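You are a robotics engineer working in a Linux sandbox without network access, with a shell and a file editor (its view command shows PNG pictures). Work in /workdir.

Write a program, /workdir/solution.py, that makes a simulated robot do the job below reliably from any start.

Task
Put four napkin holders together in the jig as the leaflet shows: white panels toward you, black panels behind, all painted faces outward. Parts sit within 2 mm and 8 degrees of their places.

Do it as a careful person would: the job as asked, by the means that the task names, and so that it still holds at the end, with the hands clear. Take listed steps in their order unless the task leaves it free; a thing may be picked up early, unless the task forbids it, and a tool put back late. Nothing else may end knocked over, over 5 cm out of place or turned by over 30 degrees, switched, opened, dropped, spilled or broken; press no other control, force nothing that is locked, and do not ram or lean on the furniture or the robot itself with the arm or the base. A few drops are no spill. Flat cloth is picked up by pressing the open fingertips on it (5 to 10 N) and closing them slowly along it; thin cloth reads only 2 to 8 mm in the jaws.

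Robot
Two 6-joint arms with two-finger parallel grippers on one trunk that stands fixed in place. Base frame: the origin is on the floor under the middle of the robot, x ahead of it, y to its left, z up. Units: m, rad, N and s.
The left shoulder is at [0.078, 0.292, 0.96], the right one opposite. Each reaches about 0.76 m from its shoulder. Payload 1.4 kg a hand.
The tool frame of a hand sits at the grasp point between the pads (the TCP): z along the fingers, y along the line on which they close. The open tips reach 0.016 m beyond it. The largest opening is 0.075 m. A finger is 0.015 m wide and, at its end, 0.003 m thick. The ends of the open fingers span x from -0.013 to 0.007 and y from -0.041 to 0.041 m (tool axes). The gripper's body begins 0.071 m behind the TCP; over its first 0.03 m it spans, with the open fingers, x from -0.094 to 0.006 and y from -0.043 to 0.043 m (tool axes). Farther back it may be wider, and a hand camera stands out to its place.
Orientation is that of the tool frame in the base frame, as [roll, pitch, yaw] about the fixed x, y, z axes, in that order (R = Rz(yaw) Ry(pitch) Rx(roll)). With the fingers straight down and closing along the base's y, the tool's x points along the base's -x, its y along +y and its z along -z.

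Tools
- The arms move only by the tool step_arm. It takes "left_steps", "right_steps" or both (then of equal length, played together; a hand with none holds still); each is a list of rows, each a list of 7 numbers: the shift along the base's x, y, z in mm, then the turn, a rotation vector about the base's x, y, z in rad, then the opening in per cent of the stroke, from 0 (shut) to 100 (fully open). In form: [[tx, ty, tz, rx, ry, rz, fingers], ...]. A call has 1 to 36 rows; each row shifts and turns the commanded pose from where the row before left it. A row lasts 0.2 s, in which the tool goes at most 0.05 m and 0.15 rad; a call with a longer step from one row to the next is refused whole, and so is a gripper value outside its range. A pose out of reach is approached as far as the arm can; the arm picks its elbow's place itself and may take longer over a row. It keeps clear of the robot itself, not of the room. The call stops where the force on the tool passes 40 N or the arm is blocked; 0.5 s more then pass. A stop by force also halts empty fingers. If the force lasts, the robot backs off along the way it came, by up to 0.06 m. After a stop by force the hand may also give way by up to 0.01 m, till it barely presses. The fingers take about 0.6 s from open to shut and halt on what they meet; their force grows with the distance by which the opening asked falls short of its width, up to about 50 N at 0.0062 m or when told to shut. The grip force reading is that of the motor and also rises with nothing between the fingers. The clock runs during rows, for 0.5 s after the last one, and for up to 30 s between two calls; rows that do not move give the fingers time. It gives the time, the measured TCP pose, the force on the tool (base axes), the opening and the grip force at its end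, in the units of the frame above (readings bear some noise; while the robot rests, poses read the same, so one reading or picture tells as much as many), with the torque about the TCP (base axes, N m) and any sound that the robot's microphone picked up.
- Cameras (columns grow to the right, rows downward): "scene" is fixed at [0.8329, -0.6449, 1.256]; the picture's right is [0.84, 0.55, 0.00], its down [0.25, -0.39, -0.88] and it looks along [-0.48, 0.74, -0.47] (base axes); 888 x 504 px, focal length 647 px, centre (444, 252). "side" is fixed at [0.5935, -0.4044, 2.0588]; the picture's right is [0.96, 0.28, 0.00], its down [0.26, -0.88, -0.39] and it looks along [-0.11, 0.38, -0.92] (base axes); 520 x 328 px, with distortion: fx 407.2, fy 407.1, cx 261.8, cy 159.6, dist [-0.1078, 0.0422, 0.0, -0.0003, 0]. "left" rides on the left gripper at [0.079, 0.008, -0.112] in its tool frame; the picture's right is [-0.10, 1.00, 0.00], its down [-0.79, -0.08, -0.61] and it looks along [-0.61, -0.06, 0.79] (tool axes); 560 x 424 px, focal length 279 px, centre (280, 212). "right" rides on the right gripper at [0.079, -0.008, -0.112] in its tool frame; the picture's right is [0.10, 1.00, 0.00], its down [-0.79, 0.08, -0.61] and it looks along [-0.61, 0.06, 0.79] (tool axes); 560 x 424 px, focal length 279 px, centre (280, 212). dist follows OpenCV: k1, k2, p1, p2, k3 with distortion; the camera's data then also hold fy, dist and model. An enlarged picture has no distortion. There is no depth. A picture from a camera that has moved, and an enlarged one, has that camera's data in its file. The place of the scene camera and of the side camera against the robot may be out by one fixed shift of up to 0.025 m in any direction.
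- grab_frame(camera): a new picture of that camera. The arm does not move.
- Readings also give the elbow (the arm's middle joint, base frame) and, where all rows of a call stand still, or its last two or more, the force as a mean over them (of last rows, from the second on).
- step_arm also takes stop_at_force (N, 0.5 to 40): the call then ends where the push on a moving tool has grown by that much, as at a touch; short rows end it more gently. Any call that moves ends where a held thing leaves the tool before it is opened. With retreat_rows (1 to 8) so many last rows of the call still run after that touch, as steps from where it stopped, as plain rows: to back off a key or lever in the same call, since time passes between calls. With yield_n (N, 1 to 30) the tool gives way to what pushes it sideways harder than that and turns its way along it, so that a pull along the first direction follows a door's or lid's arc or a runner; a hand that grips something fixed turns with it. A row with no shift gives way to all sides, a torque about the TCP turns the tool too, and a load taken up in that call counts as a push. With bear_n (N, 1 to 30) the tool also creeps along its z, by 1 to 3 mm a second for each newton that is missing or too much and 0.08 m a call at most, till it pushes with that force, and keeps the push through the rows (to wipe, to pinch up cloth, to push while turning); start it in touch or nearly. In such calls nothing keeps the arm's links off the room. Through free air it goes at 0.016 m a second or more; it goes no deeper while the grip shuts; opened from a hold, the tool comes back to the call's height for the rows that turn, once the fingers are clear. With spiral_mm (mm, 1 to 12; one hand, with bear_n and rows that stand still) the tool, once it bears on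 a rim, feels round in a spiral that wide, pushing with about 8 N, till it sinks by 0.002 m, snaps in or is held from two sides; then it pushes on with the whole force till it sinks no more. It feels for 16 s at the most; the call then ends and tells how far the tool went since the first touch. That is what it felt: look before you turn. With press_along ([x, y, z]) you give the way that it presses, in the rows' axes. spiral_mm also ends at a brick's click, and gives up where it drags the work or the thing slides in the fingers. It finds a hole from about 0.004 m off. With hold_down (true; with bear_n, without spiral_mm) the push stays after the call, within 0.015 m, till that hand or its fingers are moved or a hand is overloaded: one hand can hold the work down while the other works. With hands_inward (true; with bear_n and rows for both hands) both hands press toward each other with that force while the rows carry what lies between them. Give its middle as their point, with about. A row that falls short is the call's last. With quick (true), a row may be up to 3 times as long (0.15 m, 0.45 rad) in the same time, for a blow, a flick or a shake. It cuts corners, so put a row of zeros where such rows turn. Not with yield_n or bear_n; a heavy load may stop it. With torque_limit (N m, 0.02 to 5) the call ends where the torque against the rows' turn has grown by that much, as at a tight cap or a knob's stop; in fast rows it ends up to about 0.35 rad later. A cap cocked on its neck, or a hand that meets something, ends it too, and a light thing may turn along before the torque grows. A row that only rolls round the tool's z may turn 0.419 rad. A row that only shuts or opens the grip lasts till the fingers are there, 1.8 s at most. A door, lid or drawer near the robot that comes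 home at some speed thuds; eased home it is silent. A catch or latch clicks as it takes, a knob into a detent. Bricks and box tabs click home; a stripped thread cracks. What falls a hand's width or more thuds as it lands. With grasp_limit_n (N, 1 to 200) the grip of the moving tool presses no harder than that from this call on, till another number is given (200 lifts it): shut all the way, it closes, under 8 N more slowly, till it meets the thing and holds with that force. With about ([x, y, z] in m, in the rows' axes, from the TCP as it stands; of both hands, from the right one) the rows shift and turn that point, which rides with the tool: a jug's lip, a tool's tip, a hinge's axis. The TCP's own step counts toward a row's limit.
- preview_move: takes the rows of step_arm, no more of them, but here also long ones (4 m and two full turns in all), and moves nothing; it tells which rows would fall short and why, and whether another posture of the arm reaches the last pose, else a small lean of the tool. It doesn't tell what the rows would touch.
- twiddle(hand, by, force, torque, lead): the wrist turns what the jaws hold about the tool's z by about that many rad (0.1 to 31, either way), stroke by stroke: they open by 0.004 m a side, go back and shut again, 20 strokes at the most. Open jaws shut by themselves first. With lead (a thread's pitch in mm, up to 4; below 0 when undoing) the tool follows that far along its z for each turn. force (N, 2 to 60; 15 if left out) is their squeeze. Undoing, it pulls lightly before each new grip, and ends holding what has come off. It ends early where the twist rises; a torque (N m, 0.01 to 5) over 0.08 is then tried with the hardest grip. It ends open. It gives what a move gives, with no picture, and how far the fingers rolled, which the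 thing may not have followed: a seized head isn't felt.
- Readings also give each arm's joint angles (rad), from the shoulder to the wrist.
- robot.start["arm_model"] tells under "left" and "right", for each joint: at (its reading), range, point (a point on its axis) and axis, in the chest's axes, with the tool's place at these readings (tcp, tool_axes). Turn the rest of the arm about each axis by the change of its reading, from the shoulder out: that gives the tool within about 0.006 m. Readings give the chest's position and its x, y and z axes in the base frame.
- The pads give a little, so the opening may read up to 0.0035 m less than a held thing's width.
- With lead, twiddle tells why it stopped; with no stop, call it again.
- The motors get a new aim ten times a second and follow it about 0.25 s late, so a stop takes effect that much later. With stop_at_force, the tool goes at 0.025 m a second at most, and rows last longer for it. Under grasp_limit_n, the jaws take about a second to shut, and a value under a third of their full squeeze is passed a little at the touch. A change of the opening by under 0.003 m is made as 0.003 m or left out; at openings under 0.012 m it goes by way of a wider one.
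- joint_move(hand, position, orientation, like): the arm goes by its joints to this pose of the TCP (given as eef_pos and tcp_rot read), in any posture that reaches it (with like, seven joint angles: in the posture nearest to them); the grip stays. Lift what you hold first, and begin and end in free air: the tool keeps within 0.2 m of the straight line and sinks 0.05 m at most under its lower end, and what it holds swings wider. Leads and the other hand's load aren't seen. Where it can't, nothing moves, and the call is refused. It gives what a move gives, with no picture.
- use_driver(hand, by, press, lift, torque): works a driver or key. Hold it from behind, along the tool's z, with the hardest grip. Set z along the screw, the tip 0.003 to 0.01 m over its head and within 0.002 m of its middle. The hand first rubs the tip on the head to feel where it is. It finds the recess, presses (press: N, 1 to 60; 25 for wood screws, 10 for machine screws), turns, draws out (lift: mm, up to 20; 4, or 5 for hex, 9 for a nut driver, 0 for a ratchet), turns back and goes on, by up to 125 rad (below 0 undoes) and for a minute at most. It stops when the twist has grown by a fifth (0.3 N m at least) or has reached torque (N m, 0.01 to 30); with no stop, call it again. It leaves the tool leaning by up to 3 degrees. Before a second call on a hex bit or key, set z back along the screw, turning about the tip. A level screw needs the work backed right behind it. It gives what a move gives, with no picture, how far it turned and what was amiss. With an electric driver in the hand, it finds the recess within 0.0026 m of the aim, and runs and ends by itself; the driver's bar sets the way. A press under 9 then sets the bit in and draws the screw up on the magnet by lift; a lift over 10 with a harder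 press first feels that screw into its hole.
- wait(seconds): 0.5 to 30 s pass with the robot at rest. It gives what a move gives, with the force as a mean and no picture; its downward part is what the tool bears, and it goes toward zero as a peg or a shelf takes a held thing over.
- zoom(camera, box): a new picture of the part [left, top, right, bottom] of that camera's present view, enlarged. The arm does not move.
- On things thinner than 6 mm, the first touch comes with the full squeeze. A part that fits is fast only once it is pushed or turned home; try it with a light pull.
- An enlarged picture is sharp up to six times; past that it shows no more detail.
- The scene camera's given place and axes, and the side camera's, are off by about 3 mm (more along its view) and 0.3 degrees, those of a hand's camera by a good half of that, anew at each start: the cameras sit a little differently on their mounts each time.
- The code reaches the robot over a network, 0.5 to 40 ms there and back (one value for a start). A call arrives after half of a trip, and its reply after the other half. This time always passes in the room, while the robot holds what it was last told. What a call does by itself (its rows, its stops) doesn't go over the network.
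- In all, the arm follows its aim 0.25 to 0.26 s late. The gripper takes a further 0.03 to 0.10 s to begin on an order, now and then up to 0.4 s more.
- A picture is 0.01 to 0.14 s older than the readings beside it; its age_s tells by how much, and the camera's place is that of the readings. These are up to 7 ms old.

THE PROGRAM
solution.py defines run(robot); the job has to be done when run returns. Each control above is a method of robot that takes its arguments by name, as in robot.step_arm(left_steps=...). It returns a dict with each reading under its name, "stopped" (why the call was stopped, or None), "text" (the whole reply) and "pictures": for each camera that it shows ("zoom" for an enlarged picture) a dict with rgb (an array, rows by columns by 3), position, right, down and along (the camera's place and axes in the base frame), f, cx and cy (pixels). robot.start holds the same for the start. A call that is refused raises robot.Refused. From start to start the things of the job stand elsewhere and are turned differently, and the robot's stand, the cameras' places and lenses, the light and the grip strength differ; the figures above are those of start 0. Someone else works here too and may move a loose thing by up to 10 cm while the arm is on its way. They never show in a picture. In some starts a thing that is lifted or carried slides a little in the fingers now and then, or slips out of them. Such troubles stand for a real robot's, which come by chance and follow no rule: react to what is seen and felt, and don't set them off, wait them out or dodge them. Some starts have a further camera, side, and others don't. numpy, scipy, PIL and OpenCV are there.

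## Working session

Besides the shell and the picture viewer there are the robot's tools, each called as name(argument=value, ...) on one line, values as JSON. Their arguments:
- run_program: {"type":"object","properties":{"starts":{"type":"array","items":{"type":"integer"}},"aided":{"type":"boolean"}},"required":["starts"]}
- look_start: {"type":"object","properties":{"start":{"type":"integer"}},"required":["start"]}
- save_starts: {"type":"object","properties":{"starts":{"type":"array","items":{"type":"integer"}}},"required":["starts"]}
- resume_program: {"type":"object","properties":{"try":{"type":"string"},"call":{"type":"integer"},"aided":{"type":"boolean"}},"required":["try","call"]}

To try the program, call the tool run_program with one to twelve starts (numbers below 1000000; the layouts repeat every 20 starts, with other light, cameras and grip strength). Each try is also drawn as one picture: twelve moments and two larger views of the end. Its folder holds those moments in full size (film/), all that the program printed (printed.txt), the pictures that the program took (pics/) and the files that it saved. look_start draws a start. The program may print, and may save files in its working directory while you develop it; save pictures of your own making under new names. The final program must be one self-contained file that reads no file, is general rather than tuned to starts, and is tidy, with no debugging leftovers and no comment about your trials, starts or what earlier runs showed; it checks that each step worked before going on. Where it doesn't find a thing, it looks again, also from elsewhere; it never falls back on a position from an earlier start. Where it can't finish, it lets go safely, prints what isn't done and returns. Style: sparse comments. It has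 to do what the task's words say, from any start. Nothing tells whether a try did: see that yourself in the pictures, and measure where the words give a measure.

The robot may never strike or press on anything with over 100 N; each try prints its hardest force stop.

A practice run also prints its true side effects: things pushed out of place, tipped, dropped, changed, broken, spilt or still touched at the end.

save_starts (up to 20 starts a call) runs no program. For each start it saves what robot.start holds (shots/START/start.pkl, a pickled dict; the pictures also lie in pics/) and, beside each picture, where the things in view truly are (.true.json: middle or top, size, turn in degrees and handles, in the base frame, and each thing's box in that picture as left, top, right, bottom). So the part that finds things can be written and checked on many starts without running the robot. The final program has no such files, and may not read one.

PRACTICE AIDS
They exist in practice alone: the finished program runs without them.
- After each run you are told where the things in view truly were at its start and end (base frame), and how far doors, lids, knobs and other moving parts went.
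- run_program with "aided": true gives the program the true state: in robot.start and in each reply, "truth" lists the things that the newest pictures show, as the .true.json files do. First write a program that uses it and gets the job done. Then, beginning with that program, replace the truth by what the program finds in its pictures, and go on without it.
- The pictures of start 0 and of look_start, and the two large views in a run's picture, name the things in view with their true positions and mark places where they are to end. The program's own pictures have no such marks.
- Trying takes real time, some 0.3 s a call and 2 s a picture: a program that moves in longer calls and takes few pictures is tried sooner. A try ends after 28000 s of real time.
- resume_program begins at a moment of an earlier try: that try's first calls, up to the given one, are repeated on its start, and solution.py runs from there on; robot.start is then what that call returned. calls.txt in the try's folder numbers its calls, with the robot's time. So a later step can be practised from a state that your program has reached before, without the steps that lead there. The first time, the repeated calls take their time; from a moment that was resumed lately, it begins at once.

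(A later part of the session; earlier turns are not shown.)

run_program(starts=[1], aided=true)

```text
start 1: the program ran to its end; ended at 15 s after 24 calls; force stops 0; side effects: none; picture: runs/002_start1/film.png
truly, at the start (base frame, m): white panel middle [0.393, -0.07, 0.783], turned -90.0 degrees; white panel middle [0.441, -0.07, 0.783], turned -90.0 degrees; white panel middle [0.489, -0.07, 0.783], turned -90.0 degrees; white panel middle [0.537, -0.07, 0.783], turned -90.0 degrees; white base middle [0.411, -0.213, 0.759], turned 137.0 degrees; white base middle [0.588, -0.099, 0.743], turned 98.0 degrees; black panel middle [0.392, -0.53, 0.783], turned -90.0 degrees; black panel middle [0.44, -0.53, 0.783], turned -90.0 degrees; black panel middle [0.488, -0.53, 0.783], turned -90.0 degrees; black panel middle [0.536, -0.53, 0.783], turned -90.0 degrees; white base middle [0.311, -0.54, 0.743], turned -111.0 degrees; white base middle [0.512, -0.364, 0.759], turned -156.0 degrees
truly, at the end (base frame, m): white panel middle [0.393, -0.07, 0.783], turned -90.0 degrees; white panel middle [0.441, -0.07, 0.783], turned -90.0 degrees; white panel middle [0.489, -0.07, 0.783], turned -90.0 degrees; white panel middle [0.537, -0.07, 0.783], turned -90.0 degrees; white base middle [0.411, -0.213, 0.759], turned 137.0 degrees; white base middle [0.588, -0.099, 0.743], turned 98.0 degrees; black panel middle [0.392, -0.53, 0.783], turned -90.0 degrees; black panel middle [0.44, -0.53, 0.783], turned -90.0 degrees; black panel middle [0.488, -0.53, 0.783], turned -90.0 degrees; black panel middle [0.536, -0.53, 0.783], turned -90.0 degrees; white base middle [0.311, -0.54, 0.743], turned -111.0 degrees; white base middle [0.512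, -0.364, 0.759], turned -156.0 degrees; leaflet middle [0.738, -0.4, 0.873], turned -95.0 degrees
.3, 0.0]
10.6 [0.4036, -0.2913, 0.9446] [0.023, 0.454, 0.0, 1.405, 1.283, 1.571, 0.023] [-3.2, -1.1, -1.0]
11.3 [0.4025, -0.2919, 0.9433] [0.021, 0.454, 0.0, 1.414, 1.279, 1.571, 0.023] [1.4, -0.4, 0.9]
12.0 [0.401, -0.2929, 0.9429] [0.017, 0.449, 0.0, 1.421, 1.278, 1.571, 0.021] [3.3, -0.2, 0.1]
12.8 [0.399, -0.2935, 0.9413] [0.016, 0.443, 0.0, 1.435, 1.271, 1.571, 0.019] [2.4, 0.2, 0.1]
13.5 [0.3985, -0.2952, 0.9413] [0.012, 0.44, 0.0, 1.442, 1.267, 1.571, 0.016] [2.2, 0.1, 0.8]
14.2 [0.3977, -0.2962, 0.9397] [0.01, 0.438, 0.0, 1.45, 1.26, 1.571, 0.014] [2.9, 0.1, 0.1]
14.9 [0.3962, -0.2967, 0.9391] [0.009, 0.433, 0.0, 1.461, 1.257, 1.571, 0.012] [2.6, 0.5, 0.0]
[{'name': 'white panel', 'centre': [0.393, -0.07, 0.783], 'size': [0.1, 0.003, 0.074], 'yaw': -90.0, 'tilt': 0, 'foot_top_z': [0.746, 0.82]}, {'name': 'white panel', 'centre': [0.441, -0.07, 0.783], 'size': [0.1, 0.003, 0.074], 'yaw': -90.0, 'tilt': 0, 'foot_top_z': [0.746, 0.82]}, {'name': 'white panel', 'centre': [0.489, -0.07, 0.783], 'size': [0.1, 0.003, 0.074], 'yaw': -90.0, 'tilt': 0, 'foot_top_z': [0.746, 0.82]}, {'name': 'white panel', 'centre': [0.537, -0.07, 0.783], 'size': [0.1, 0.003, 0.074], 'yaw': -90.0, 'tilt': 0, 'foot_top_z': [0.746, 0.82]}, {'name': 'white base', 'centre': [0.411, -0.213, 0.759], 'size': [0.1, 0.05, 0.006], 'yaw': 137.0, 'tilt': 0, 'foot_top_z': [0.756, 0.762]}, {'name': 'white base', 'centre': [0.588, -0.099, 0.743], 'size': [0.1, 0.05, 0.006], 'yaw': 98.0, 'tilt': 0, 'foot_top_z': [0.74, 0.745]}, {'name': 'black panel', 'centre': [0.392, -0.53, 0.783], 'size': [0.1, 0.004, 0.074], 'yaw': -90.0, 'tilt': 0, 'foot_top_z': [0.746, 0.82]}, {'name': 'black panel', 'centre': [0.44, -0.53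, 0.783], 'size': [0.1, 0.004, 0.074], 'yaw': -90.0, 'tilt': 0, 'foot_top_z': [0.746, 0.82]}, {'name': 'black panel', 'centre': [0.488, -0.53, 0.783], 'size': [0.1, 0.004, 0.074], 'yaw': -90.0, 'tilt': 0, 'foot_top_z': [0.746, 0.82]}, {'name': 'black panel', 'centre': [0.536, -0.53, 0.783], 'size': [0.1, 0.004, 0.074], 'yaw': -90.0, 'tilt': 0, 'foot_top_z': [0.746, 0.82]}, {'name': 'white base', 'centre': [0.311, -0.54, 0.743], 'size': [0.1, 0.05, 0.006], 'yaw': -111.0, 'tilt': 0, 'foot_top_z': [0.74, 0.745]}, {'name': 'white base', 'centre': [0.512, -0.364, 0.759], 'size': [0.1, 0.05, 0.006], 'yaw': -156.0, 'tilt': 0, 'foot_top_z': [0.756, 0.761]}, {'name': 'leaflet', 'centre': [0.738, -0.4, 0.873], 'size': [0.42, 0.193, 0.265], 'yaw': -95.0, 'tilt': 0, 'foot_top_z': [0.74, 1.005]}]
```

```bash
cd /workdir; ls runs/002_start1 runs/002_start1/pics; cat runs/002_start1/calls.txt | cut -c1-200 | head -8; grep -v '^left_' runs/002_start1/printed.txt | cut -c1-600 | grep -v '^chest' | head -120
```

```text
runs/002_start1:
calls.txt
film
film.png
pics
printed.txt
solution.py

runs/002_start1/pics:
000_left.json
000_left.png
000_right.json
000_right.png
000_scene.json
000_scene.png
000_side.json
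000_side.png
007_right.json
007_right.png
008_zoom.json
008_zoom.png
009_zoom.json
009_zoom.png
010_zoom.json
010_zoom.png
011_zoom.json
011_zoom.png
012_zoom.json
012_zoom.png
013_zoom.json
013_zoom.png
1 1.0 s step_arm
2 1.9 s step_arm
3 1.9 s preview_move
4 4.5 s step_arm
5 6.0 s wait
6 6.0 s grab_frame
7 6.0 s zoom
8 6.0 s zoom
/workdir/runs/002_start1 ['Refused', '__class__', '__copy__', '__deepcopy__', '__delattr__', '__dict__', '__dir__', '__doc__', '__eq__', '__firstlineno__', '__format__', '__ge__', '__getattr__', '__getattribute__', '__getstate__', '__gt__', '__hash__', '__init__', '__init_subclass__', '__le__', '__lt__', '__module__', '__ne__', '__new__', '__reduce__', '__reduce_ex__', '__repr__', '__setattr__', '__sizeof__', '__static_attributes__', '__str__', '__subclasshook__', '__weakref__', '_answer', '_n', 'start']
--- start 1798689160.716878
time_s: 0.0
right_eef_pos: [0.1869, -0.6282, 0.9588]
right_tcp_rot: [-3.135, -0.004, 3.14]
right_ft_force: [-0.8, 0.3, -0.5]
right_moment: [0.0, 0.03, -0.03]
right_opening: 0.075
right_grasp_force: 0.1
right_joint angles: [-1.087, 0.377, 0.0, 1.461, 1.3, 1.576, -1.086]
right_elbow: [0.1139, -0.4041, 1.2061]
{'scene': (504, 888, 3), 'right': (424, 560, 3), 'left': (424, 560, 3), 'side': (328, 520, 3)} ['stopped', 'text', 'time_s', 'left_eef_pos', 'left_tcp_rot', 'left_ft_force', 'left_moment', 'left_opening', 'left_grasp_force', 'left_joint angles', 'left_elbow', 'right_eef_pos', 'right_tcp_rot', 'right_ft_force', 'right_moment', 'right_opening', 'right_grasp_force', 'right_joint angles', 'right_elbow', 'chest position', 'chest axes', 'truth', 'pictures', 'arm_model']
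--- still 1798689161.1253483
time_s: 1.0
right_eef_pos: [0.187, -0.6283, 0.9589]
right_tcp_rot: [-3.135, -0.004, 3.14]
right_ft_force: [0.6, 0.2, -0.4]
right_mean force: [0.07, -0.2, -0.14]
right_moment: [-0.01, -0.02, 0.01]
right_opening: 0.075
right_grasp_force: 0.1
right_joint angles: [-1.089, 0.375, 0.0, 1.461, 1.3, 1.576, -1.086]
right_elbow: [0.1139, -0.4041, 1.2061]
right joints allow a turn about the tool's z of: [3.316, -0.873]
{} ['stopped', 'text', 'time_s', 'left_eef_pos', 'left_tcp_rot', 'left_ft_force', 'left_mean force', 'left_moment', 'left_opening', 'left_grasp_force', 'left_joint angles', 'left_elbow', 'right_eef_pos', 'right_tcp_rot', 'right_ft_force', 'right_mean force', 'right_moment', 'right_opening', 'right_grasp_force', 'right_joint angles', 'right_elbow', "right joints allow a turn about the tool's z of", 'chest position', 'chest axes', 'truth', 'pictures']
--- still 1798689161.4664168
time_s: 1.9
right_eef_pos: [0.187, -0.6283, 0.9589]
right_tcp_rot: [-3.135, -0.004, 3.14]
right_ft_force: [0.2, -0.2, 0.5]
right_mean force: [0.03, -0.38, 0.17]
right_moment: [-0.03, -0.02, -0.01]
right_opening: 0.075
right_grasp_force: 0.1
right_joint angles: [-1.089, 0.375, 0.0, 1.461, 1.3, 1.576, -1.086]
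right_elbow: [0.1139, -0.4041, 1.2061]
right joints allow a turn about the tool's z of: [3.316, -0.873]
{} ['stopped', 'text', 'time_s', 'left_eef_pos', 'left_tcp_rot', 'left_ft_force', 'left_mean force', 'left_moment', 'left_opening', 'left_grasp_force', 'left_joint angles', 'left_elbow', 'right_eef_pos', 'right_tcp_rot', 'right_ft_force', 'right_mean force', 'right_moment', 'right_opening', 'right_grasp_force', 'right_joint angles', 'right_elbow', "right joints allow a turn about the tool's z of", 'chest position', 'chest axes', 'truth', 'pictures']
--- preview 1798689161.5478237
right hand would fall short: row 2 (row 2: joint 4 at its end (1 is at the shoulder); short by 0.318 m and 0.0 rad; no clear posture reaches the last pose from here)
{} ['stopped', 'text', 'right hand would fall short', 'truth', 'pictures']
--- move 1798689162.4956892
time_s: 4.5
right_eef_pos: [0.397, -0.2981, 0.9347]
right_tcp_rot: [-3.141, 0.002, 3.14]
right_ft_force: [-3.5, -0.8, -1.0]
right_moment: [0.0, 0.01, -0.01]
right_opening: 0.075
right_grasp_force: 0.0
right_joint angles: [0.005, 0.429, 0.0, 1.482, 1.23, 1.571, 0.007]
right_elbow: [0.19, -0.2989, 1.2]
right joints allow a turn about the tool's z of: [2.094, -2.094]
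{} ['stopped', 'text', 'time_s', 'left_eef_pos', 'left_tcp_rot', 'left_ft_force', 'left_moment', 'left_opening', 'left_grasp_force', 'left_joint angles', 'left_elbow', 'right_eef_pos', 'right_tcp_rot', 'right_ft_force', 'right_moment', 'right_opening', 'right_grasp_force', 'right_joint angles', 'right_elbow', "right joints allow a turn about the tool's z of", 'chest position', 'chest axes', 'truth', 'pictures']
--- wait 1798689163.0091517
time_s: 6.0
right_eef_pos: [0.3975, -0.2981, 0.935]
right_tcp_rot: [-3.141, 0.002, 3.14]
right_ft_force: [-1.5, 1.4, -0.5]
right_mean force: [-2.26, 0.19, -0.63]
right_moment: [0.04, -0.01, 0.0]
right_opening: 0.075
right_grasp_force: 0.0
right_joint angles: [0.005, 0.429, 0.0, 1.478, 1.23, 1.571, 0.005]
right_elbow: [0.19, -0.2989, 1.2]
{} ['stopped', 'text', 'time_s', 'left_eef_pos', 'left_tcp_rot', 'left_ft_force', 'left_mean force', 'left_moment', 'left_opening', 'left_grasp_force', 'left_joint angles', 'left_elbow', 'right_eef_pos', 'right_tcp_rot', 'right_ft_force', 'right_mean force', 'right_moment', 'right_opening', 'right_grasp_force', 'right_joint angles', 'right_elbow', 'chest position', 'chest axes', 'truth', 'pictures']
--- grab 1798689163.5324461
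taken
{'right': (424, 560, 3)} ['stopped', 'text', 'taken', 'truth', 'pictures']
--- zoom 1798689163.8470376
2.12 times; it has an f, cx and cy of its own
{'zoom': (424, 560, 3)} ['stopped', 'text', '2.12 times; it has an f, cx and cy of its own', 'truth', 'pictures']
{'position': array([ 0.3189, -0.3056,  1.0468]), 'right': array([-9.850e-02,  9.951e-01,  3.000e-04]), 'down': array([0.7858, 0.0775, 0.6137]), 'along': array([ 0.6107,  0.0607, -0.7896]), 'f': 591.3, 'cx': 280.0, 'cy': 322.2, 'age_s': 0.115}
--- zoom 1798689164.1365087
2.00 times; it has an f, cx and cy of its own
{'zoom': (424, 560, 3)} ['stopped', 'text', '2.00 times; it has an f, cx and cy of its own', 'truth', 'pictures']
{'position': array([ 0.3189, -0.3056,  1.0468]), 'right': array([-9.850e-02,  9.951e-01,  3.000e-04]), 'down': array([0.7858, 0.0775, 0.6137]), 'along': array([ 0.6107,  0.0607, -0.7896]), 'f': 557.9, 'cx': 280.0, 'cy': 424.0, 'age_s': 0.101}
--- zoom 1798689164.4054444
9.33 times; it has an f, cx and cy of its own
{'zoom': (424, 560, 3)} ['stopped', 'text', '9.33 times; it has an f, cx and cy of its own', 'truth', 'pictures']
{'position': array([ 0.3189, -0.3056,  1.0468]), 'right': array([-9.850e-02,  9.951e-01,  3.000e-04]), 'down': array([0.7858, 0.0775, 0.6137]), 'along': array([ 0.6107,  0.0607, -0.7896]), 'f': 2603.3, 'cx': 373.3, 'cy': 1117.3, 'age_s': 0.098}
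--- zoom 1798689164.7019215
1.00 times; it has an f, cx and cy of its own
{'zoom': (424, 560, 3)} ['stopped', 'text', '1.00 times; it has an f, cx and cy of its own', 'truth', 'pictures']
{'position': array([ 0.3189, -0.3056,  1.0468]), 'right': array([-9.850e-02,  9.951e-01,  3.000e-04]), 'down': array([0.7858, 0.0775, 0.6137]), 'along': array([ 0.6107,  0.0607, -0.7896]), 'f': 278.9, 'cx': 280.0, 'cy': 212.0, 'age_s': 0.094}
--- zoom 1798689164.9733784
1.60 times; it has an f, cx and cy of its own
{'zoom': (327, 520, 3)} ['stopped', 'text', '1.60 times; it has an f, cx and cy of its own', 'truth', 'pictures']
{'position': array([0.0782, 0.0272, 1.7985]), 'right': array([-0.3861, -0.9225,  0.    ]), 'down': array([-0.8442,  0.3533, -0.4032]), 'along': array([ 0.3719, -0.1557, -0.9151]), 'f': 627.1, 'cx': 196.6, 'cy': 96.8, 'age_s': 0.106}
--- zoom 1798689165.4593232
3.36 times; it has an f, cx and cy of its own
{'zoom': (504, 888, 3)} ['stopped', 'text', '3.36 times; it has an f, cx and cy of its own', 'truth', 'pictures']
{'position': array([-0.5155, -1.0339,  1.139 ]), 'right': array([ 0.6598, -0.7514,  0.    ]), 'down': array([-0.165 , -0.1449, -0.9756]), 'along': array([ 0.7331,  0.6437, -0.2195]), 'f': 2326.3, 'cx': -147.4, 'cy': 342.7, 'age_s': 0.11}
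6.9 [0.3978, -0.2965, 0.9375] [0.009, 0.433, 0.0, 1.466, 1.244, 1.571, 0.01] [-2.2, -0.5, -1.3]
7.6 [0.3986, -0.2958, 0.9387] [0.01, 0.436, 0.0, 1.456, 1.251, 1.571, 0.012] [-3.4, 0.0, -1.7]
8.4 [0.4, -0.2951, 0.9406] [0.012, 0.44, 0.0, 1.443, 1.258, 1.571, 0.014] [-2.1, -0.5, -1.3]
9.1 [0.4013, -0.2938, 0.9421] [0.016, 0.443, 0.0, 1.431, 1.265, 1.571, 0.017] [-2.5, 0.4, -1.1]
9.8 [0.4024, -0.2922, 0.9433] [0.019, 0.45, 0.0, 1.419, 1.274, 1.571, 0.021] [-1.7, 0.3, 0.0]
10.6 [0.4036, -0.2913, 0.9446] [0.023, 0.454, 0.0, 1.405, 1.283, 1.571, 0.023] [-3.2, -1.1, -1.0]
11.3 [0.4025, -0.2919, 0.9433] [0.021, 0.454, 0.0, 1.414, 1.279, 1.571, 0.023] [1.4, -0.4, 0.9]
12.0 [0.401, -0.2929, 0.9429] [0.017, 0.449, 0.0, 1.421, 1.278, 1.571, 0.021] [3.3, -0.2, 0.1]
12.8 [0.399, -0.2935, 0.9413] [0.016, 0.443, 0.0, 1.435, 1.271, 1.571, 0.019] [2.4, 0.2, 0.1]
13.5 [0.3985, -0.2952, 0.9413] [0.012, 0.44, 0.0, 1.442, 1.267, 1.571, 0.016] [2.2, 0.1, 0.8]
14.2 [0.3977, -0.2962, 0.9397] [0.01, 0.438, 0.0, 1.45, 1.26, 1.571, 0.014] [2.9, 0.1, 0.1]
14.9 [0.3962, -0.2967, 0.9391] [0.009, 0.433, 0.0, 1.461, 1.257, 1.571, 0.012] [2.6, 0.5, 0.0]
[{'name': 'white panel', 'centre': [0.393, -0.07, 0.783], 'size': [0.1, 0.003, 0.074], 'yaw': -90.0, 'tilt': 0, 'foot_top_z': [0.746, 0.82]}, {'name': 'white panel', 'centre': [0.441, -0.07, 0.783], 'size': [0.1, 0.003, 0.074], 'yaw': -90.0, 'tilt': 0, 'foot_top_z': [0.746, 0.82]}, {'name': 'white panel', 'centre': [0.489, -0.07, 0.783], 'size': [0.1, 0.003, 0.074], 'yaw': -90.0, 'tilt': 0, 'foot_top_z': [0.746, 0.82]}, {'name': 'white panel', 'centre': [0.537, -0.07, 0.783], 'size': [0.1, 0.003, 0.074], 'yaw': -90.0, 'tilt': 0, 'foot_top_z': [0.746, 0.82]}, {'name': 'white base', 'centre': [0
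```

```bash
cd /workdir; mkdir -p dev; cat > dev/kin0.py <<'EOF'
import numpy as np, pickle
from scipy.spatial.transform import Rotation as Rot
def fk(m,q):
    p=np.array(m['tcp'],float); R=np.array(m['tool_axes'],float).T
    for i in range(6,-1,-1):
        a=np.array(m['axis'][i]); 
        if not a.any(): continue
        r=Rot.from_rotvec(a/np.linalg.norm(a)*(q[i]-m['at'][i])).as_matrix(); o=np.array(m['point'][i])
        p=o+r@(p-o); R=r@R
    return p,R
if __name__=='__main__':
  np.set_printoptions(precision=4,suppress=True)
  for s in [0,1,5]:
    S=pickle.load(open(f'shots/{s}/start.pkl','rb'))
    for h in ['left','right']:
        m=S['arm_model'][h]
        P=np.array(m['point']); A=np.array(m['axis'])
        R=np.array(m['tool_axes']).T
        print(h,P[0],np.linalg.norm((P[1]-P[0])[:2]),np.linalg.norm(P[3]-P[1]),np.linalg.norm(P[4]-P[3]),(P[5]-P[4])@R[:,2], R.T@(m['tcp']-P[4]))
        print(*fk(m,[0,0,0,np.pi/2,np.pi/2,np.pi/2,0]))
        print('   ',*[np.round(Rot.from_matrix(fk(m,q)[1]@np.diag([-1,1,-1])).as_rotvec(),3) for q in [[0.1,0,0,np.pi/2,np.pi/2,np.pi/2,0],[0,0,0,np.pi/2,np.pi/2,np.pi/2+.1,0],[0,0,0,np.pi/2,np.pi/2,np.pi/2,0.1]]])
        pic=S['pictures'][h]; Rt=Rot.from_euler('xyz',S[h+'_tcp_rot']).as_matrix()
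        print('  cam',Rt.T@(pic['position']-S[h+'_eef_pos']),Rt.T@pic['right'],Rt.T@pic['along'],pic['f'])
EOF
python3 dev/kin0.py; python3 -c "
import pickle
for i in range(20):
    s=pickle.load(open(f'shots/{i}/start.pkl','rb'))
    print(i,[(c,p['f'],p['cx'],p['cy'],p['rgb'].shape[:2]) for c,p in s['pictures'].items() if c!='right'], s['pictures']['side']['position'])
"
```

```text
left [ 0.06    0.3    -0.0409] 0.019961963831246664 0.2640289756825943 0.25224791376738875 0.07402618999999998 [ 0.0442 -0.0003  0.2403]
[0.281  0.3    0.0837] [[-1.     -0.0001  0.0001]
 [-0.0001  1.     -0.0001]
 [-0.0002 -0.0001 -1.    ]]
    [-0.  -0.  -0.1] [ 0.1 -0.   0. ] [-0.  -0.   0.1]
  cam [ 0.0788  0.008  -0.1129] [-0.0967  0.9953  0.0019] [-0.6083 -0.0606  0.7914] 278.9
right [ 0.06   -0.3    -0.0409] 0.020038213493223395 0.26395617060413645 0.2522908837037121 0.07393723999999999 [0.0438 0.0006 0.2402]
[ 0.281  -0.3     0.0837] [[-1.      0.     -0.    ]
 [-0.      1.     -0.    ]
 [ 0.0001 -0.     -1.0001]]
    [-0.   0.   0.1] [-0.1  0.   0. ] [-0.   0.  -0.1]
  cam [ 0.0792 -0.0076 -0.1118] [0.0986 0.9951 0.0017] [-0.609  0.059  0.791] 278.9
left [ 0.06    0.3    -0.0409] 0.020041207548448767 0.2639561706041365 0.2522859885130365 0.07401981999999999 [ 0.044  -0.0004  0.2402]
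[0.281  0.3    0.0838] [[-1.     -0.      0.0001]
 [-0.      1.     -0.    ]
 [-0.0001 -0.     -1.    ]]
    [-0.  -0.  -0.1] [ 0.1 -0.   0. ] [-0.  -0.   0.1]
  cam [ 0.0791  0.0077 -0.113 ] [-0.0945  0.9956  0.0006] [-0.6093 -0.0584  0.7908] 278.9
right [ 0.06   -0.3    -0.0409] 0.019994499243541956 0.2639584436990035 0.25226733835358073 0.07398285999999998 [0.0436 0.0002 0.2403]
[ 0.281  -0.3     0.0837] [[-1.      0.      0.0001]
 [-0.      1.      0.0001]
 [-0.      0.0001 -1.    ]]
    [ 0.  -0.   0.1] [-0.1 -0.   0. ] [ 0.  -0.  -0.1]
  cam [ 0.0786 -0.0076 -0.1119] [ 0.0987  0.9951 -0.0002] [-0.6103  0.0607  0.7898] 278.9
left [ 0.06    0.3    -0.0409] 0.01995419755339712 0.2639731236319334 0.2522858894191271 0.07400478000000003 [ 0.0441 -0.0002  0.2403]
[0.281  0.3    0.0837] [[-1.      0.      0.0001]
 [ 0.      1.     -0.    ]
 [-0.0001 -0.     -1.    ]]
    [-0.  -0.  -0.1] [ 0.1 -0.  -0. ] [-0.  -0.   0.1]
  cam [ 0.0789  0.0079 -0.1129] [-0.0971  0.9953 -0.0003] [-0.6068 -0.0589  0.7927] 278.9
right [ 0.06   -0.3    -0.0409] 0.0200124960961895 0.26399685604188544 0.25223528698419656 0.07396473 [0.0437 0.0007 0.2403]
[ 0.281  -0.3     0.0837] [[-1.      0.0001 -0.    ]
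 [ 0.0001  1.     -0.    ]
 [ 0.0001 -0.     -1.    ]]
    [-0.   0.   0.1] [-0.1  0.  -0. ] [-0.   0.  -0.1]
  cam [ 0.0786 -0.0081 -0.1118] [ 0.0989  0.9951 -0.0002] [-0.6073  0.0606  0.7922] 278.9
0 [('scene', 646.9, 444.0, 252.0, (504, 888)), ('left', 278.9, 280.0, 212.0, (424, 560)), ('side', 407.2, 261.8, 159.6, (328, 520))] [ 0.5935 -0.4044  2.0588]
1 [('scene', 692.4, 444.0, 252.0, (504, 888)), ('left', 278.9, 280.0, 212.0, (424, 560)), ('side', 392.1, 261.8, 159.6, (328, 520))] [0.0782 0.0272 1.7985]
2 [('scene', 692.4, 444.0, 252.0, (504, 888)), ('left', 278.9, 280.0, 212.0, (424, 560)), ('side', 407.2, 261.8, 159.6, (328, 520))] [ 0.071  -0.4338  2.114 ]
3 [('scene', 665.4, 444.0, 252.0, (504, 888)), ('left', 278.9, 280.0, 212.0, (424, 560)), ('side', 321.5, 261.8, 159.6, (328, 520))] [ 0.5457 -0.0519  1.7924]
4 [('scene', 616.9, 444.0, 252.0, (504, 888)), ('left', 278.9, 280.0, 212.0, (424, 560)), ('side', 407.2, 261.8, 159.6, (328, 520))] [0.0192 0.0084 2.0588]
5 [('scene', 692.4, 444.0, 252.0, (504, 888)), ('left', 278.9, 280.0, 212.0, (424, 560)), ('side', 313.7, 261.8, 159.6, (328, 520))] [ 0.1061 -0.0639  1.7791]
6 [('scene', 692.4, 444.0, 252.0, (504, 888)), ('left', 278.9, 280.0, 212.0, (424, 560)), ('side', 407.2, 261.8, 159.6, (328, 520))] [-0.0026 -0.1622  1.7966]
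7 [('scene', 692.4, 444.0, 252.0, (504, 888)), ('left', 278.9, 280.0, 212.0, (424, 560)), ('side', 376.4, 261.8, 159.6, (328, 520))] [ 0.1439 -0.3089  1.9067]
8 [('scene', 692.4, 444.0, 252.0, (504, 888)), ('left', 278.9, 280.0, 212.0, (424, 560)), ('side', 407.2, 261.8, 159.6, (328, 520))] [ 0.0424 -0.1943  1.7761]
9 [('scene', 692.4, 444.0, 252.0, (504, 888)), ('left', 278.9, 280.0, 212.0, (424, 560)), ('side', 306.8, 261.8, 159.6, (328, 520))] [ 0.2353 -0.0484  1.7872]
10 [('scene', 692.4, 444.0, 252.0, (504, 888)), ('left', 278.9, 280.0, 212.0, (424, 560)), ('side', 359.1, 261.8, 159.6, (328, 520))] [ 0.418  -0.3599  1.7452]
11 [('scene', 692.4, 444.0, 252.0, (504, 888)), ('left', 278.9, 280.0, 212.0, (424, 560)), ('side', 407.2, 261.8, 159.6, (328, 520))] [ 0.1549 -0.2449  2.1398]
12 [('scene', 686.5, 444.0, 252.0, (504, 888)), ('left', 278.9, 280.0, 212.0, (424, 560)), ('side', 320.3, 261.8, 159.6, (328, 520))] [0.1559 0.0253 1.8117]
13 [('scene', 619.6, 444.0, 252.0, (504, 888)), ('left', 278.9, 280.0, 212.0, (424, 560)), ('side', 315.2, 261.8, 159.6, (328, 520))] [ 0.3725 -0.1276  1.814 ]
14 [('scene', 576.3, 444.0, 252.0, (504, 888)), ('left', 278.9, 280.0, 212.0, (424, 560)), ('side', 407.2, 261.8, 159.6, (328, 520))] [ 0.1048 -0.2307  1.7915]
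15 [('scene', 692.4, 444.0, 252.0, (504, 888)), ('left', 278.9, 280.0, 212.0, (424, 560)), ('side', 392.5, 261.8, 159.6, (328, 520))] [ 0.1881 -0.1984  1.7606]
16 [('scene', 692.4, 444.0, 252.0, (504, 888)), ('left', 278.9, 280.0, 212.0, (424, 560)), ('side', 322.4, 261.8, 159.6, (328, 520))] [ 0.1479 -0.0428  1.7706]
17 [('scene', 692.4, 444.0, 252.0, (504, 888)), ('left', 278.9, 280.0, 212.0, (424, 560)), ('side', 338.0, 261.8, 159.6, (328, 520))] [ 0.2127 -0.1867  1.8124]
18 [('scene', 688.0, 444.0, 252.0, (504, 888)), ('left', 278.9, 280.0, 212.0, (424, 560)), ('side', 385.8, 261.8, 159.6, (328, 520))] [ 0.603  -0.2696  1.9295]
19 [('scene', 692.4, 444.0, 252.0, (504, 888)), ('left', 278.9, 280.0, 212.0, (424, 560)), ('side', 407.2, 261.8, 159.6, (328, 520))] [ 0.0948 -0.1922  1.8474]
```

```bash
cd /workdir; cat > dev/ex_base.py <<'EOF'
import numpy as np, pickle, math
from scipy.spatial.transform import Rotation as Rot
np.set_printoptions(precision=4,suppress=True,linewidth=150)
DOWN=np.diag([-1.,1,-1])
def rx(a): return Rot.from_rotvec([a,0,0]).as_matrix()
def ry(a): return Rot.from_rotvec([0,a,0]).as_matrix()
def rz(a): return Rot.from_rotvec([0,0,a]).as_matrix()
def ik(hand,p,R):
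    s=1 if hand=='left' else -1
    w=p-0.1662*R[:,2]-0.044*R[:,0]-np.array([0.06,0.3*s,0.96])
    az=math.atan2(w[1],w[0])
    a,b,r=Rot.from_matrix(rz(-az)@R@DOWN).as_euler('YXZ')
    x=math.hypot(w[0],w[1])-0.02+0.074*math.sin(a); z=w[2]+0.074*math.cos(a)
    d=math.hypot(x,z); c=(d*d-0.264**2-0.25224**2)/(2*0.264*0.25224)
    e=math.acos(max(-1,min(1,c)))
    q1=math.atan2(x,z)-math.atan2(0.25224*math.sin(e),0.264+0.25224*math.cos(e))
    q3=e+0.2402; q4=a+math.pi-q1-q3
    return np.array([-s*az,q1,0,q3,q4,math.pi/2+s*b,s*r]),0.51624-d
class Arm:
    def __init__(s,robot,hand):
        s.robot=robot;s.hand=hand;r=robot.start
        s.p=np.array(r[hand+'_eef_pos']);s.R=Rot.from_euler('xyz',r[hand+'_tcp_rot']).as_matrix();s.g=100;s.r=r
    def go(s,p=None,R=None,g=None,v=0.03,w=0.12,**kw):
        p=s.p if p is None else np.array(p,float);R=s.R if R is None else R
        if g is not None:s.g=g
        d=p-s.p;rv=Rot.from_matrix(R@s.R.T).as_rotvec()
        n=int(min(36,max(1,np.ceil(np.linalg.norm(d)/v),np.ceil(np.linalg.norm(rv)/w))))
        s.r=s.robot.step_arm(**{s.hand+'_steps':[[*(d*1000/n),*(rv/n),s.g]]*n},**kw)
        s.p=p;s.R=R
        return s.r
    def pose(s):
        return np.array(s.r[s.hand+'_eef_pos']),Rot.from_euler('xyz',s.r[s.hand+'_tcp_rot']).as_matrix()
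    def say(s,tag=''):
        p,R=s.pose();h=s.hand
        print(tag,s.r['time_s'],'err',(p-s.p)*1000,np.degrees(Rot.from_matrix(R@s.R.T).as_rotvec()).round(1),'F',s.r[h+'_ft_force'],'open',s.r[h+'_opening'],s.r[h+'_grasp_force'],s.r['stopped'])
PICS={}
def snap(robot,name,cam,box=None):
    r=robot.grab_frame(camera=cam) if box is None else robot.zoom(camera=cam,box=box)
    PICS[name]=list(r['pictures'].values())[0]
    pickle.dump(PICS,open('pics.pkl','wb'))
    return PICS[name]
def tiles(robot,name,cam,boxes):
    for i,b in enumerate(boxes): snap(robot,f'{name}{i}',cam,b)
EOF
cat dev/ex_base.py - > solution.py <<'EOF'
def run(robot):
    A=Arm(robot,'right');B=Arm(robot,'left')
    print(ik('right',A.p,A.R),robot.start['right_joint angles'],ik('left',B.p,B.R),robot.start['left_joint angles'])
    Q=[[0,0,280,212],[280,0,560,212],[140,0,420,212],[140,106,420,318]]
    A.go([0.47,-0.3,0.93],ry(0.0)@DOWN);A.say();snap(robot,'jig','right');tiles(robot,'jig',"right",Q)
    A.go([0.50,-0.3,0.87]);A.say();snap(robot,'jigb','right');tiles(robot,'jigb',"right",Q)
    A.go([0.47,-0.3,0.93]);A.go([0.47,-0.5,0.93]);A.say();snap(robot,'blk','right');tiles(robot,'blk',"right",Q)
    A.go([0.392,-0.53,0.88],rz(-np.pi/2)@DOWN);A.say();snap(robot,'blkb','right')
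    A.go([0.392,-0.53,0.806],g=40,v=0.015);A.say();snap(robot,'blkc','right')
    A.go(g=0);A.go(g=0);A.say();snap(robot,'blkd','right')
    A.go([0.392,-0.53,0.84],v=0.005);A.say();snap(robot,'blke','right')
    A.go([0.392,-0.53,0.93]);A.say();snap(robot,'blkf','right');tiles(robot,'blkf',"right",Q[2:])
    A.go([0.36,-0.1,0.97],rz(-np.pi/2)@DOWN);A.say();snap(robot,'blkg','right');snap(robot,'sc','scene')
    B.go([0.33,0.1,1.0],rz(-1.2)@ry(-0.2)@DOWN);B.say();snap(robot,'L','left')
    B.go([0.26,0.04,0.93],rz(-1.0)@ry(-0.5)@DOWN);B.say();snap(robot,'L2','left')
    A.go([0.40,-0.08,0.97],rz(-0.6)@DOWN);A.say();snap(robot,'L3','left');snap(robot,'sc2','scene')
EOF
```

```text
(no output)
```

run_program(starts=[7])

```text
start 7: the program ran to its end; ended at 29 s after 42 calls; force stops 0; side effects: nh back0 is still touched; picture: runs/003_start7/film.png
truly, at the start (base frame, m): white panel middle [0.393, -0.07, 0.783], turned -90.0 degrees; white panel middle [0.441, -0.07, 0.783], turned -90.0 degrees; white panel middle [0.489, -0.07, 0.783], turned -90.0 degrees; white panel middle [0.537, -0.07, 0.783], turned -90.0 degrees; white base middle [0.602, 0.063, 0.743], turned -112.0 degrees; white base middle [0.511, 0.075, 0.758], turned -92.0 degrees; black panel middle [0.392, -0.53, 0.783], turned -90.0 degrees; black panel middle [0.44, -0.53, 0.783], turned -90.0 degrees; black panel middle [0.488, -0.53, 0.783], turned -90.0 degrees; black panel middle [0.536, -0.53, 0.783], turned -90.0 degrees; white base middle [0.415, -0.758, 0.751], turned -91.0 degrees; white base middle [0.59, -0.693, 0.751], turned -169.0 degrees
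truly, at the end (base frame, m): white panel middle [0.393, -0.07, 0.783], turned -90.0 degrees; white panel middle [0.441, -0.07, 0.783], turned -90.0 degrees; white panel middle [0.489, -0.07, 0.783], turned -90.0 degrees; white panel middle [0.537, -0.07, 0.783], turned -90.0 degrees; white base middle [0.602, 0.063, 0.743], turned -112.0 degrees; white base middle [0.511, 0.075, 0.758], turned -92.0 degrees; black panel middle [0.435, -0.098, 0.943], turned -32.0 degrees; black panel middle [0.44, -0.53, 0.783], turned -90.0 degrees; black panel middle [0.488, -0.53, 0.783], turned -90.0 degrees; black panel middle [0.536, -0.53, 0.783], turned -90.0 degrees; white base middle [0.415, -0.758, 0.751], turned -91.0 degrees; white base middle [0.59, -0.693, 0.751], turned -169.0 degrees; leaflet middle [0.746, -0.233, 0.873], turned -101.0 degrees
(array([-1.0902,  0.378 ,  0.    ,  1.4631,  1.2952,  1.5792, -1.0866]), 0.09348393898255064) [-1.089, 0.379, 0.0, 1.463, 1.297, 1.58, -1.086] (array([-0.154 ,  0.1248,  0.    ,  1.7984,  1.2195,  1.5766, -0.1504]), 0.1488206037754935) [-0.155, 0.124, 0.0, 1.798, 1.22, 1.576, -0.15]
 3.6 err [1.3 1.7 1. ] [ 0.3 -0.1  0.1] F [-5.1, -0.7, -1.3] open 0.0751 0.1 None
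 4.9 err [ 0.3  2.2 -0.5] [0.3 0.1 0.1] F [-5.4, -0.2, -0.5] open 0.0751 0.1 None
 7.9 err [-0.5 41.1  0.5] [-0.1 -0.4 -0.3] F [-4.3, 0.5, 0.0] open 0.0751 0.0 None
 11.4 err [-1.5 40.5 -3.6] [-0.3  0.2  0.4] F [-2.4, 0.9, -0.5] open 0.0751 0.1 None
 13.0 err [-2.  39.9 -1.7] [-0.2  0.3  0.1] F [0.6, -0.2, 0.7] open 0.0299 0.0 None
 15.1 err [-0.4 39.5 -2.6] [-0.2  0.1 -1.5] F [0.5, 0.3, 1.3] open 0.0026 54.4 None
 17.1 err [-1.3 39.2 -3.8] [-0.1  0.3 -0.2] F [0.2, -0.3, -1.7] open 0.0026 54.1 None
 18.4 err [-1.8 41.8 -2.8] [-0.1  0.4  0.1] F [-0.7, -0.2, -1.6] open 0.0026 53.8 None
 21.9 err [ 1.9  5.6 -4. ] [0.2 0.4 0.2] F [-1.5, -0.8, -1.5] open 0.0026 54.0 None
 24.7 err [ 0.5 -0.8 -1.2] [-0.2 -0.1  0.2] F [-0.7, 1.6, -1.2] open 0.0751 0.1 None
 26.1 err [ 1.6 -0.6 -1.4] [ 0.   0.2 -0.1] F [0.3, -0.7, 1.6] open 0.0751 0.0 None
 28.5 err [-0.3  6.1 -5.3] [-0.3 -0.3 -0.1] F [-3.5, -2.7, -1.0] open 0.0026 53.8 None
```

```bash
cd /workdir; cat > dev/mont.py <<'EOF'
import sys,pickle,cv2,numpy as np
def mont(ims,cols=3,names=None,scale=1):
    h=max(i.shape[0] for i in ims);w=max(i.shape[1] for i in ims)
    out=np.zeros((h*((len(ims)+cols-1)//cols),w*cols,3),np.uint8)
    for k,i in enumerate(ims):
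        i=i.copy()
        if names: cv2.putText(i,str(names[k]),(4,16),0,0.55,(0,255,255),1,cv2.LINE_AA)
        out[k//cols*h:k//cols*h+i.shape[0],k%cols*w:k%cols*w+i.shape[1]]=i
    return cv2.resize(out,None,fx=scale,fy=scale,interpolation=cv2.INTER_AREA) if scale!=1 else out
if __name__=='__main__':
    P=pickle.load(open(sys.argv[1]+'/pics.pkl','rb'))
    names=sys.argv[3:] or list(P)
    cv2.imwrite('v/m.png',mont([P[n]['rgb'][...,::-1] for n in names],int(sys.argv[2]),names))
EOF
python3 dev/mont.py runs/003_start7 3 jig jigb jigb2 blk blkb blkc blkf0 L2 L3
```

```text
(no output)
```

View /workdir/v/m.png

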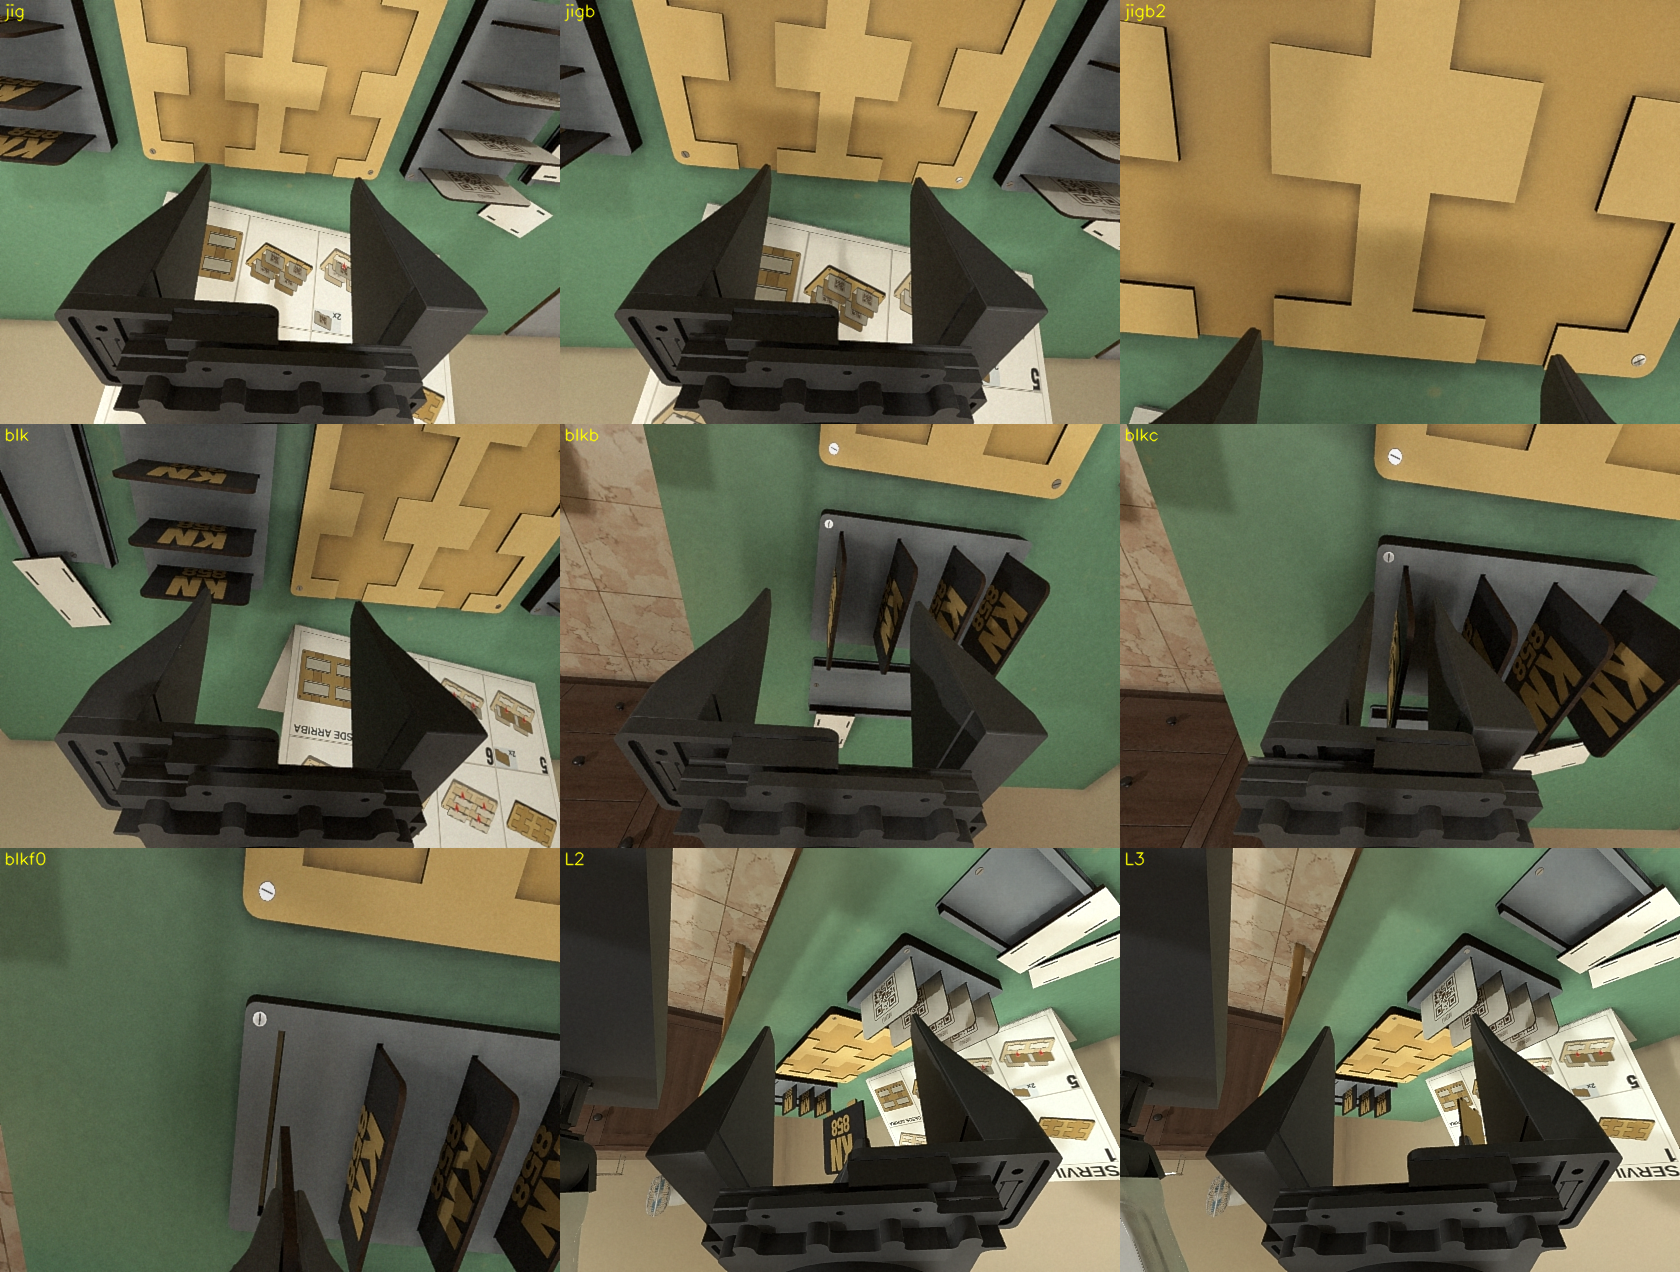

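```bash
cd /workdir; cat dev/ex_base.py - > solution.py <<'EOF'
def look(A,cam,R):
    p=np.array(cam)-R@np.array([0.079,-0.008,-0.112])
    print('ik',ik(A.hand,p,R))
    A.go(p,R,v=0.02,w=0.1);A.say()
def run(robot):
    A=Arm(robot,'right');B=Arm(robot,'left')
    Q=[[0,0,280,212],[280,0,560,212],[140,0,420,212]]
    A.go([0.3,-0.3,0.95])
    R=ry(0.35)@DOWN
    look(A,[0.46,-0.3,1.0],ry(0.0)@DOWN);snap(robot,'a','right');tiles(robot,'a',"right",Q)
    A.go([0.36,-0.3,0.9],rz(-1.57)@DOWN);A.go([0.465,-0.38,0.89]);A.say();snap(robot,'b','right');tiles(robot,'b',"right",Q)
    A.go([0.44,-0.55,0.87]);A.say();snap(robot,'c','right');tiles(robot,'c',"right",Q)
    A.go([0.40,-0.45,0.90]);A.go([0.40,-0.3,0.90],DOWN);A.go([0.465,-0.22,0.89],rz(1.57)@DOWN);A.say();snap(robot,'d','right');tiles(robot,'d',"right",Q)
    A.go([0.44,-0.05,0.87]);A.say();snap(robot,'e','right');tiles(robot,'e',"right",Q)
    A.go([0.393,-0.07,0.87],g=40);A.go([0.393,-0.07,0.806],v=0.015);A.go(g=0);A.go(g=0);A.say();A.go([0.393,-0.07,0.84],v=0.005);A.go([0.393,-0.07,0.93]);
    snap(robot,'f','right');tiles(robot,'f',"right",Q)
    A.go([0.35,-0.05,0.95],DOWN);A.say()
    B.go([0.36,0.16,0.88],rz(-1.57)@ry(-0.2)@DOWN);B.say();snap(robot,'L','left')
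    B.go([0.38,0.08,0.88],rz(-1.57)@ry(-0.3)@DOWN);B.say();snap(robot,'L2','left');tiles(robot,'L2',"left",[[140,106,420,318]])
    p,R=A.pose()
    for c in ['scene','side']:
        P=robot.start['pictures'][c];d=p-[0,0,.02]-P['position'];x=P['cx']+P['f']*d@P['right']/(d@P['along']);y=P['cy']+P['f']*d@P['down']/(d@P['along'])
        snap(robot,c,c,[x-70,y-45,x+70,y+45])
    snap(robot,'jigside','side',[160,100,360,230])
EOF
```

```text
(no output)
```

run_program(starts=[7])

```text
start 7: the program ran to its end; ended at 40 s after 48 calls; force stops 0; side effects: none; picture: runs/004_start7/film.png
truly, at the start (base frame, m): white panel middle [0.393, -0.07, 0.783], turned -90.0 degrees; white panel middle [0.441, -0.07, 0.783], turned -90.0 degrees; white panel middle [0.489, -0.07, 0.783], turned -90.0 degrees; white panel middle [0.537, -0.07, 0.783], turned -90.0 degrees; white base middle [0.602, 0.063, 0.743], turned -112.0 degrees; white base middle [0.511, 0.075, 0.758], turned -92.0 degrees; black panel middle [0.392, -0.53, 0.783], turned -90.0 degrees; black panel middle [0.44, -0.53, 0.783], turned -90.0 degrees; black panel middle [0.488, -0.53, 0.783], turned -90.0 degrees; black panel middle [0.536, -0.53, 0.783], turned -90.0 degrees; white base middle [0.415, -0.758, 0.751], turned -91.0 degrees; white base middle [0.59, -0.693, 0.751], turned -169.0 degrees
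truly, at the end (base frame, m): white panel middle [0.394, -0.07, 0.783], turned -90.0 degrees; white panel middle [0.441, -0.07, 0.783], turned -90.0 degrees; white panel middle [0.489, -0.07, 0.783], turned -90.0 degrees; white panel middle [0.537, -0.07, 0.783], turned -90.0 degrees; white base middle [0.602, 0.063, 0.743], turned -112.0 degrees; white base middle [0.511, 0.075, 0.758], turned -92.0 degrees; black panel middle [0.392, -0.53, 0.783], turned -90.0 degrees; black panel middle [0.44, -0.53, 0.783], turned -90.0 degrees; black panel middle [0.488, -0.53, 0.783], turned -90.0 degrees; black panel middle [0.536, -0.53, 0.783], turned -90.0 degrees; white base middle [0.415, -0.758, 0.751], turned -91.0 degrees; white base middle [0.59, -0.693, 0.751], turned -169.0 degrees
ik (array([0.0153, 1.2481, 0.    , 0.2402, 1.6533, 1.5708, 0.0153]), -0.014195474609689285)
 6.2 err [-19.3  -1.4   2.5] [ 0.1 -0.3 -0.1] F [3.7, 0.8, 0.6] open 0.0751 0.0 None
 11.2 err [-18.5  -0.7   2.8] [-0.3 -0.1 -0.1] F [-3.4, 1.0, -0.6] open 0.0751 0.1 None
 13.1 err [-19.1  -2.5   1.3] [-0.5  0.1 -0.1] F [-3.7, 3.2, 0.1] open 0.0751 0.1 None
 21.2 err [-21.9  -1.5   2.8] [ 0.4 -0.  -0. ] F [-2.5, 0.0, -0.4] open 0.0751 0.1 None
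 23.1 err [-21.6  -1.8   2.7] [0.7 0.1 0.3] F [-4.0, -3.9, -0.4] open 0.0751 0.1 None
 28.3 err [-21.9  -2.7   3.5] [0.3 0.4 0.3] F [-1.2, -1.7, 0.7] open 0.0 42.2 None
 35.1 err [-20.8  -2.1   1.6] [-0.1  0.1  0.3] F [2.4, 1.8, 0.3] open 0.0 41.5 None
 38.4 err [-1.5  0.2 -1.4] [-0.1  0.   0.4] F [0.7, 0.7, 0.9] open 0.0751 0.1 None
 39.6 err [-1.  -1.2 -0.3] [ 0.2  0.  -0.3] F [-2.3, 2.6, 0.1] open 0.0751 0.1 None
```

```bash
cd /workdir; python3 dev/mont.py runs/004_start7 3 a b c d e f2 L L2 scene
```

```text
(no output)
```

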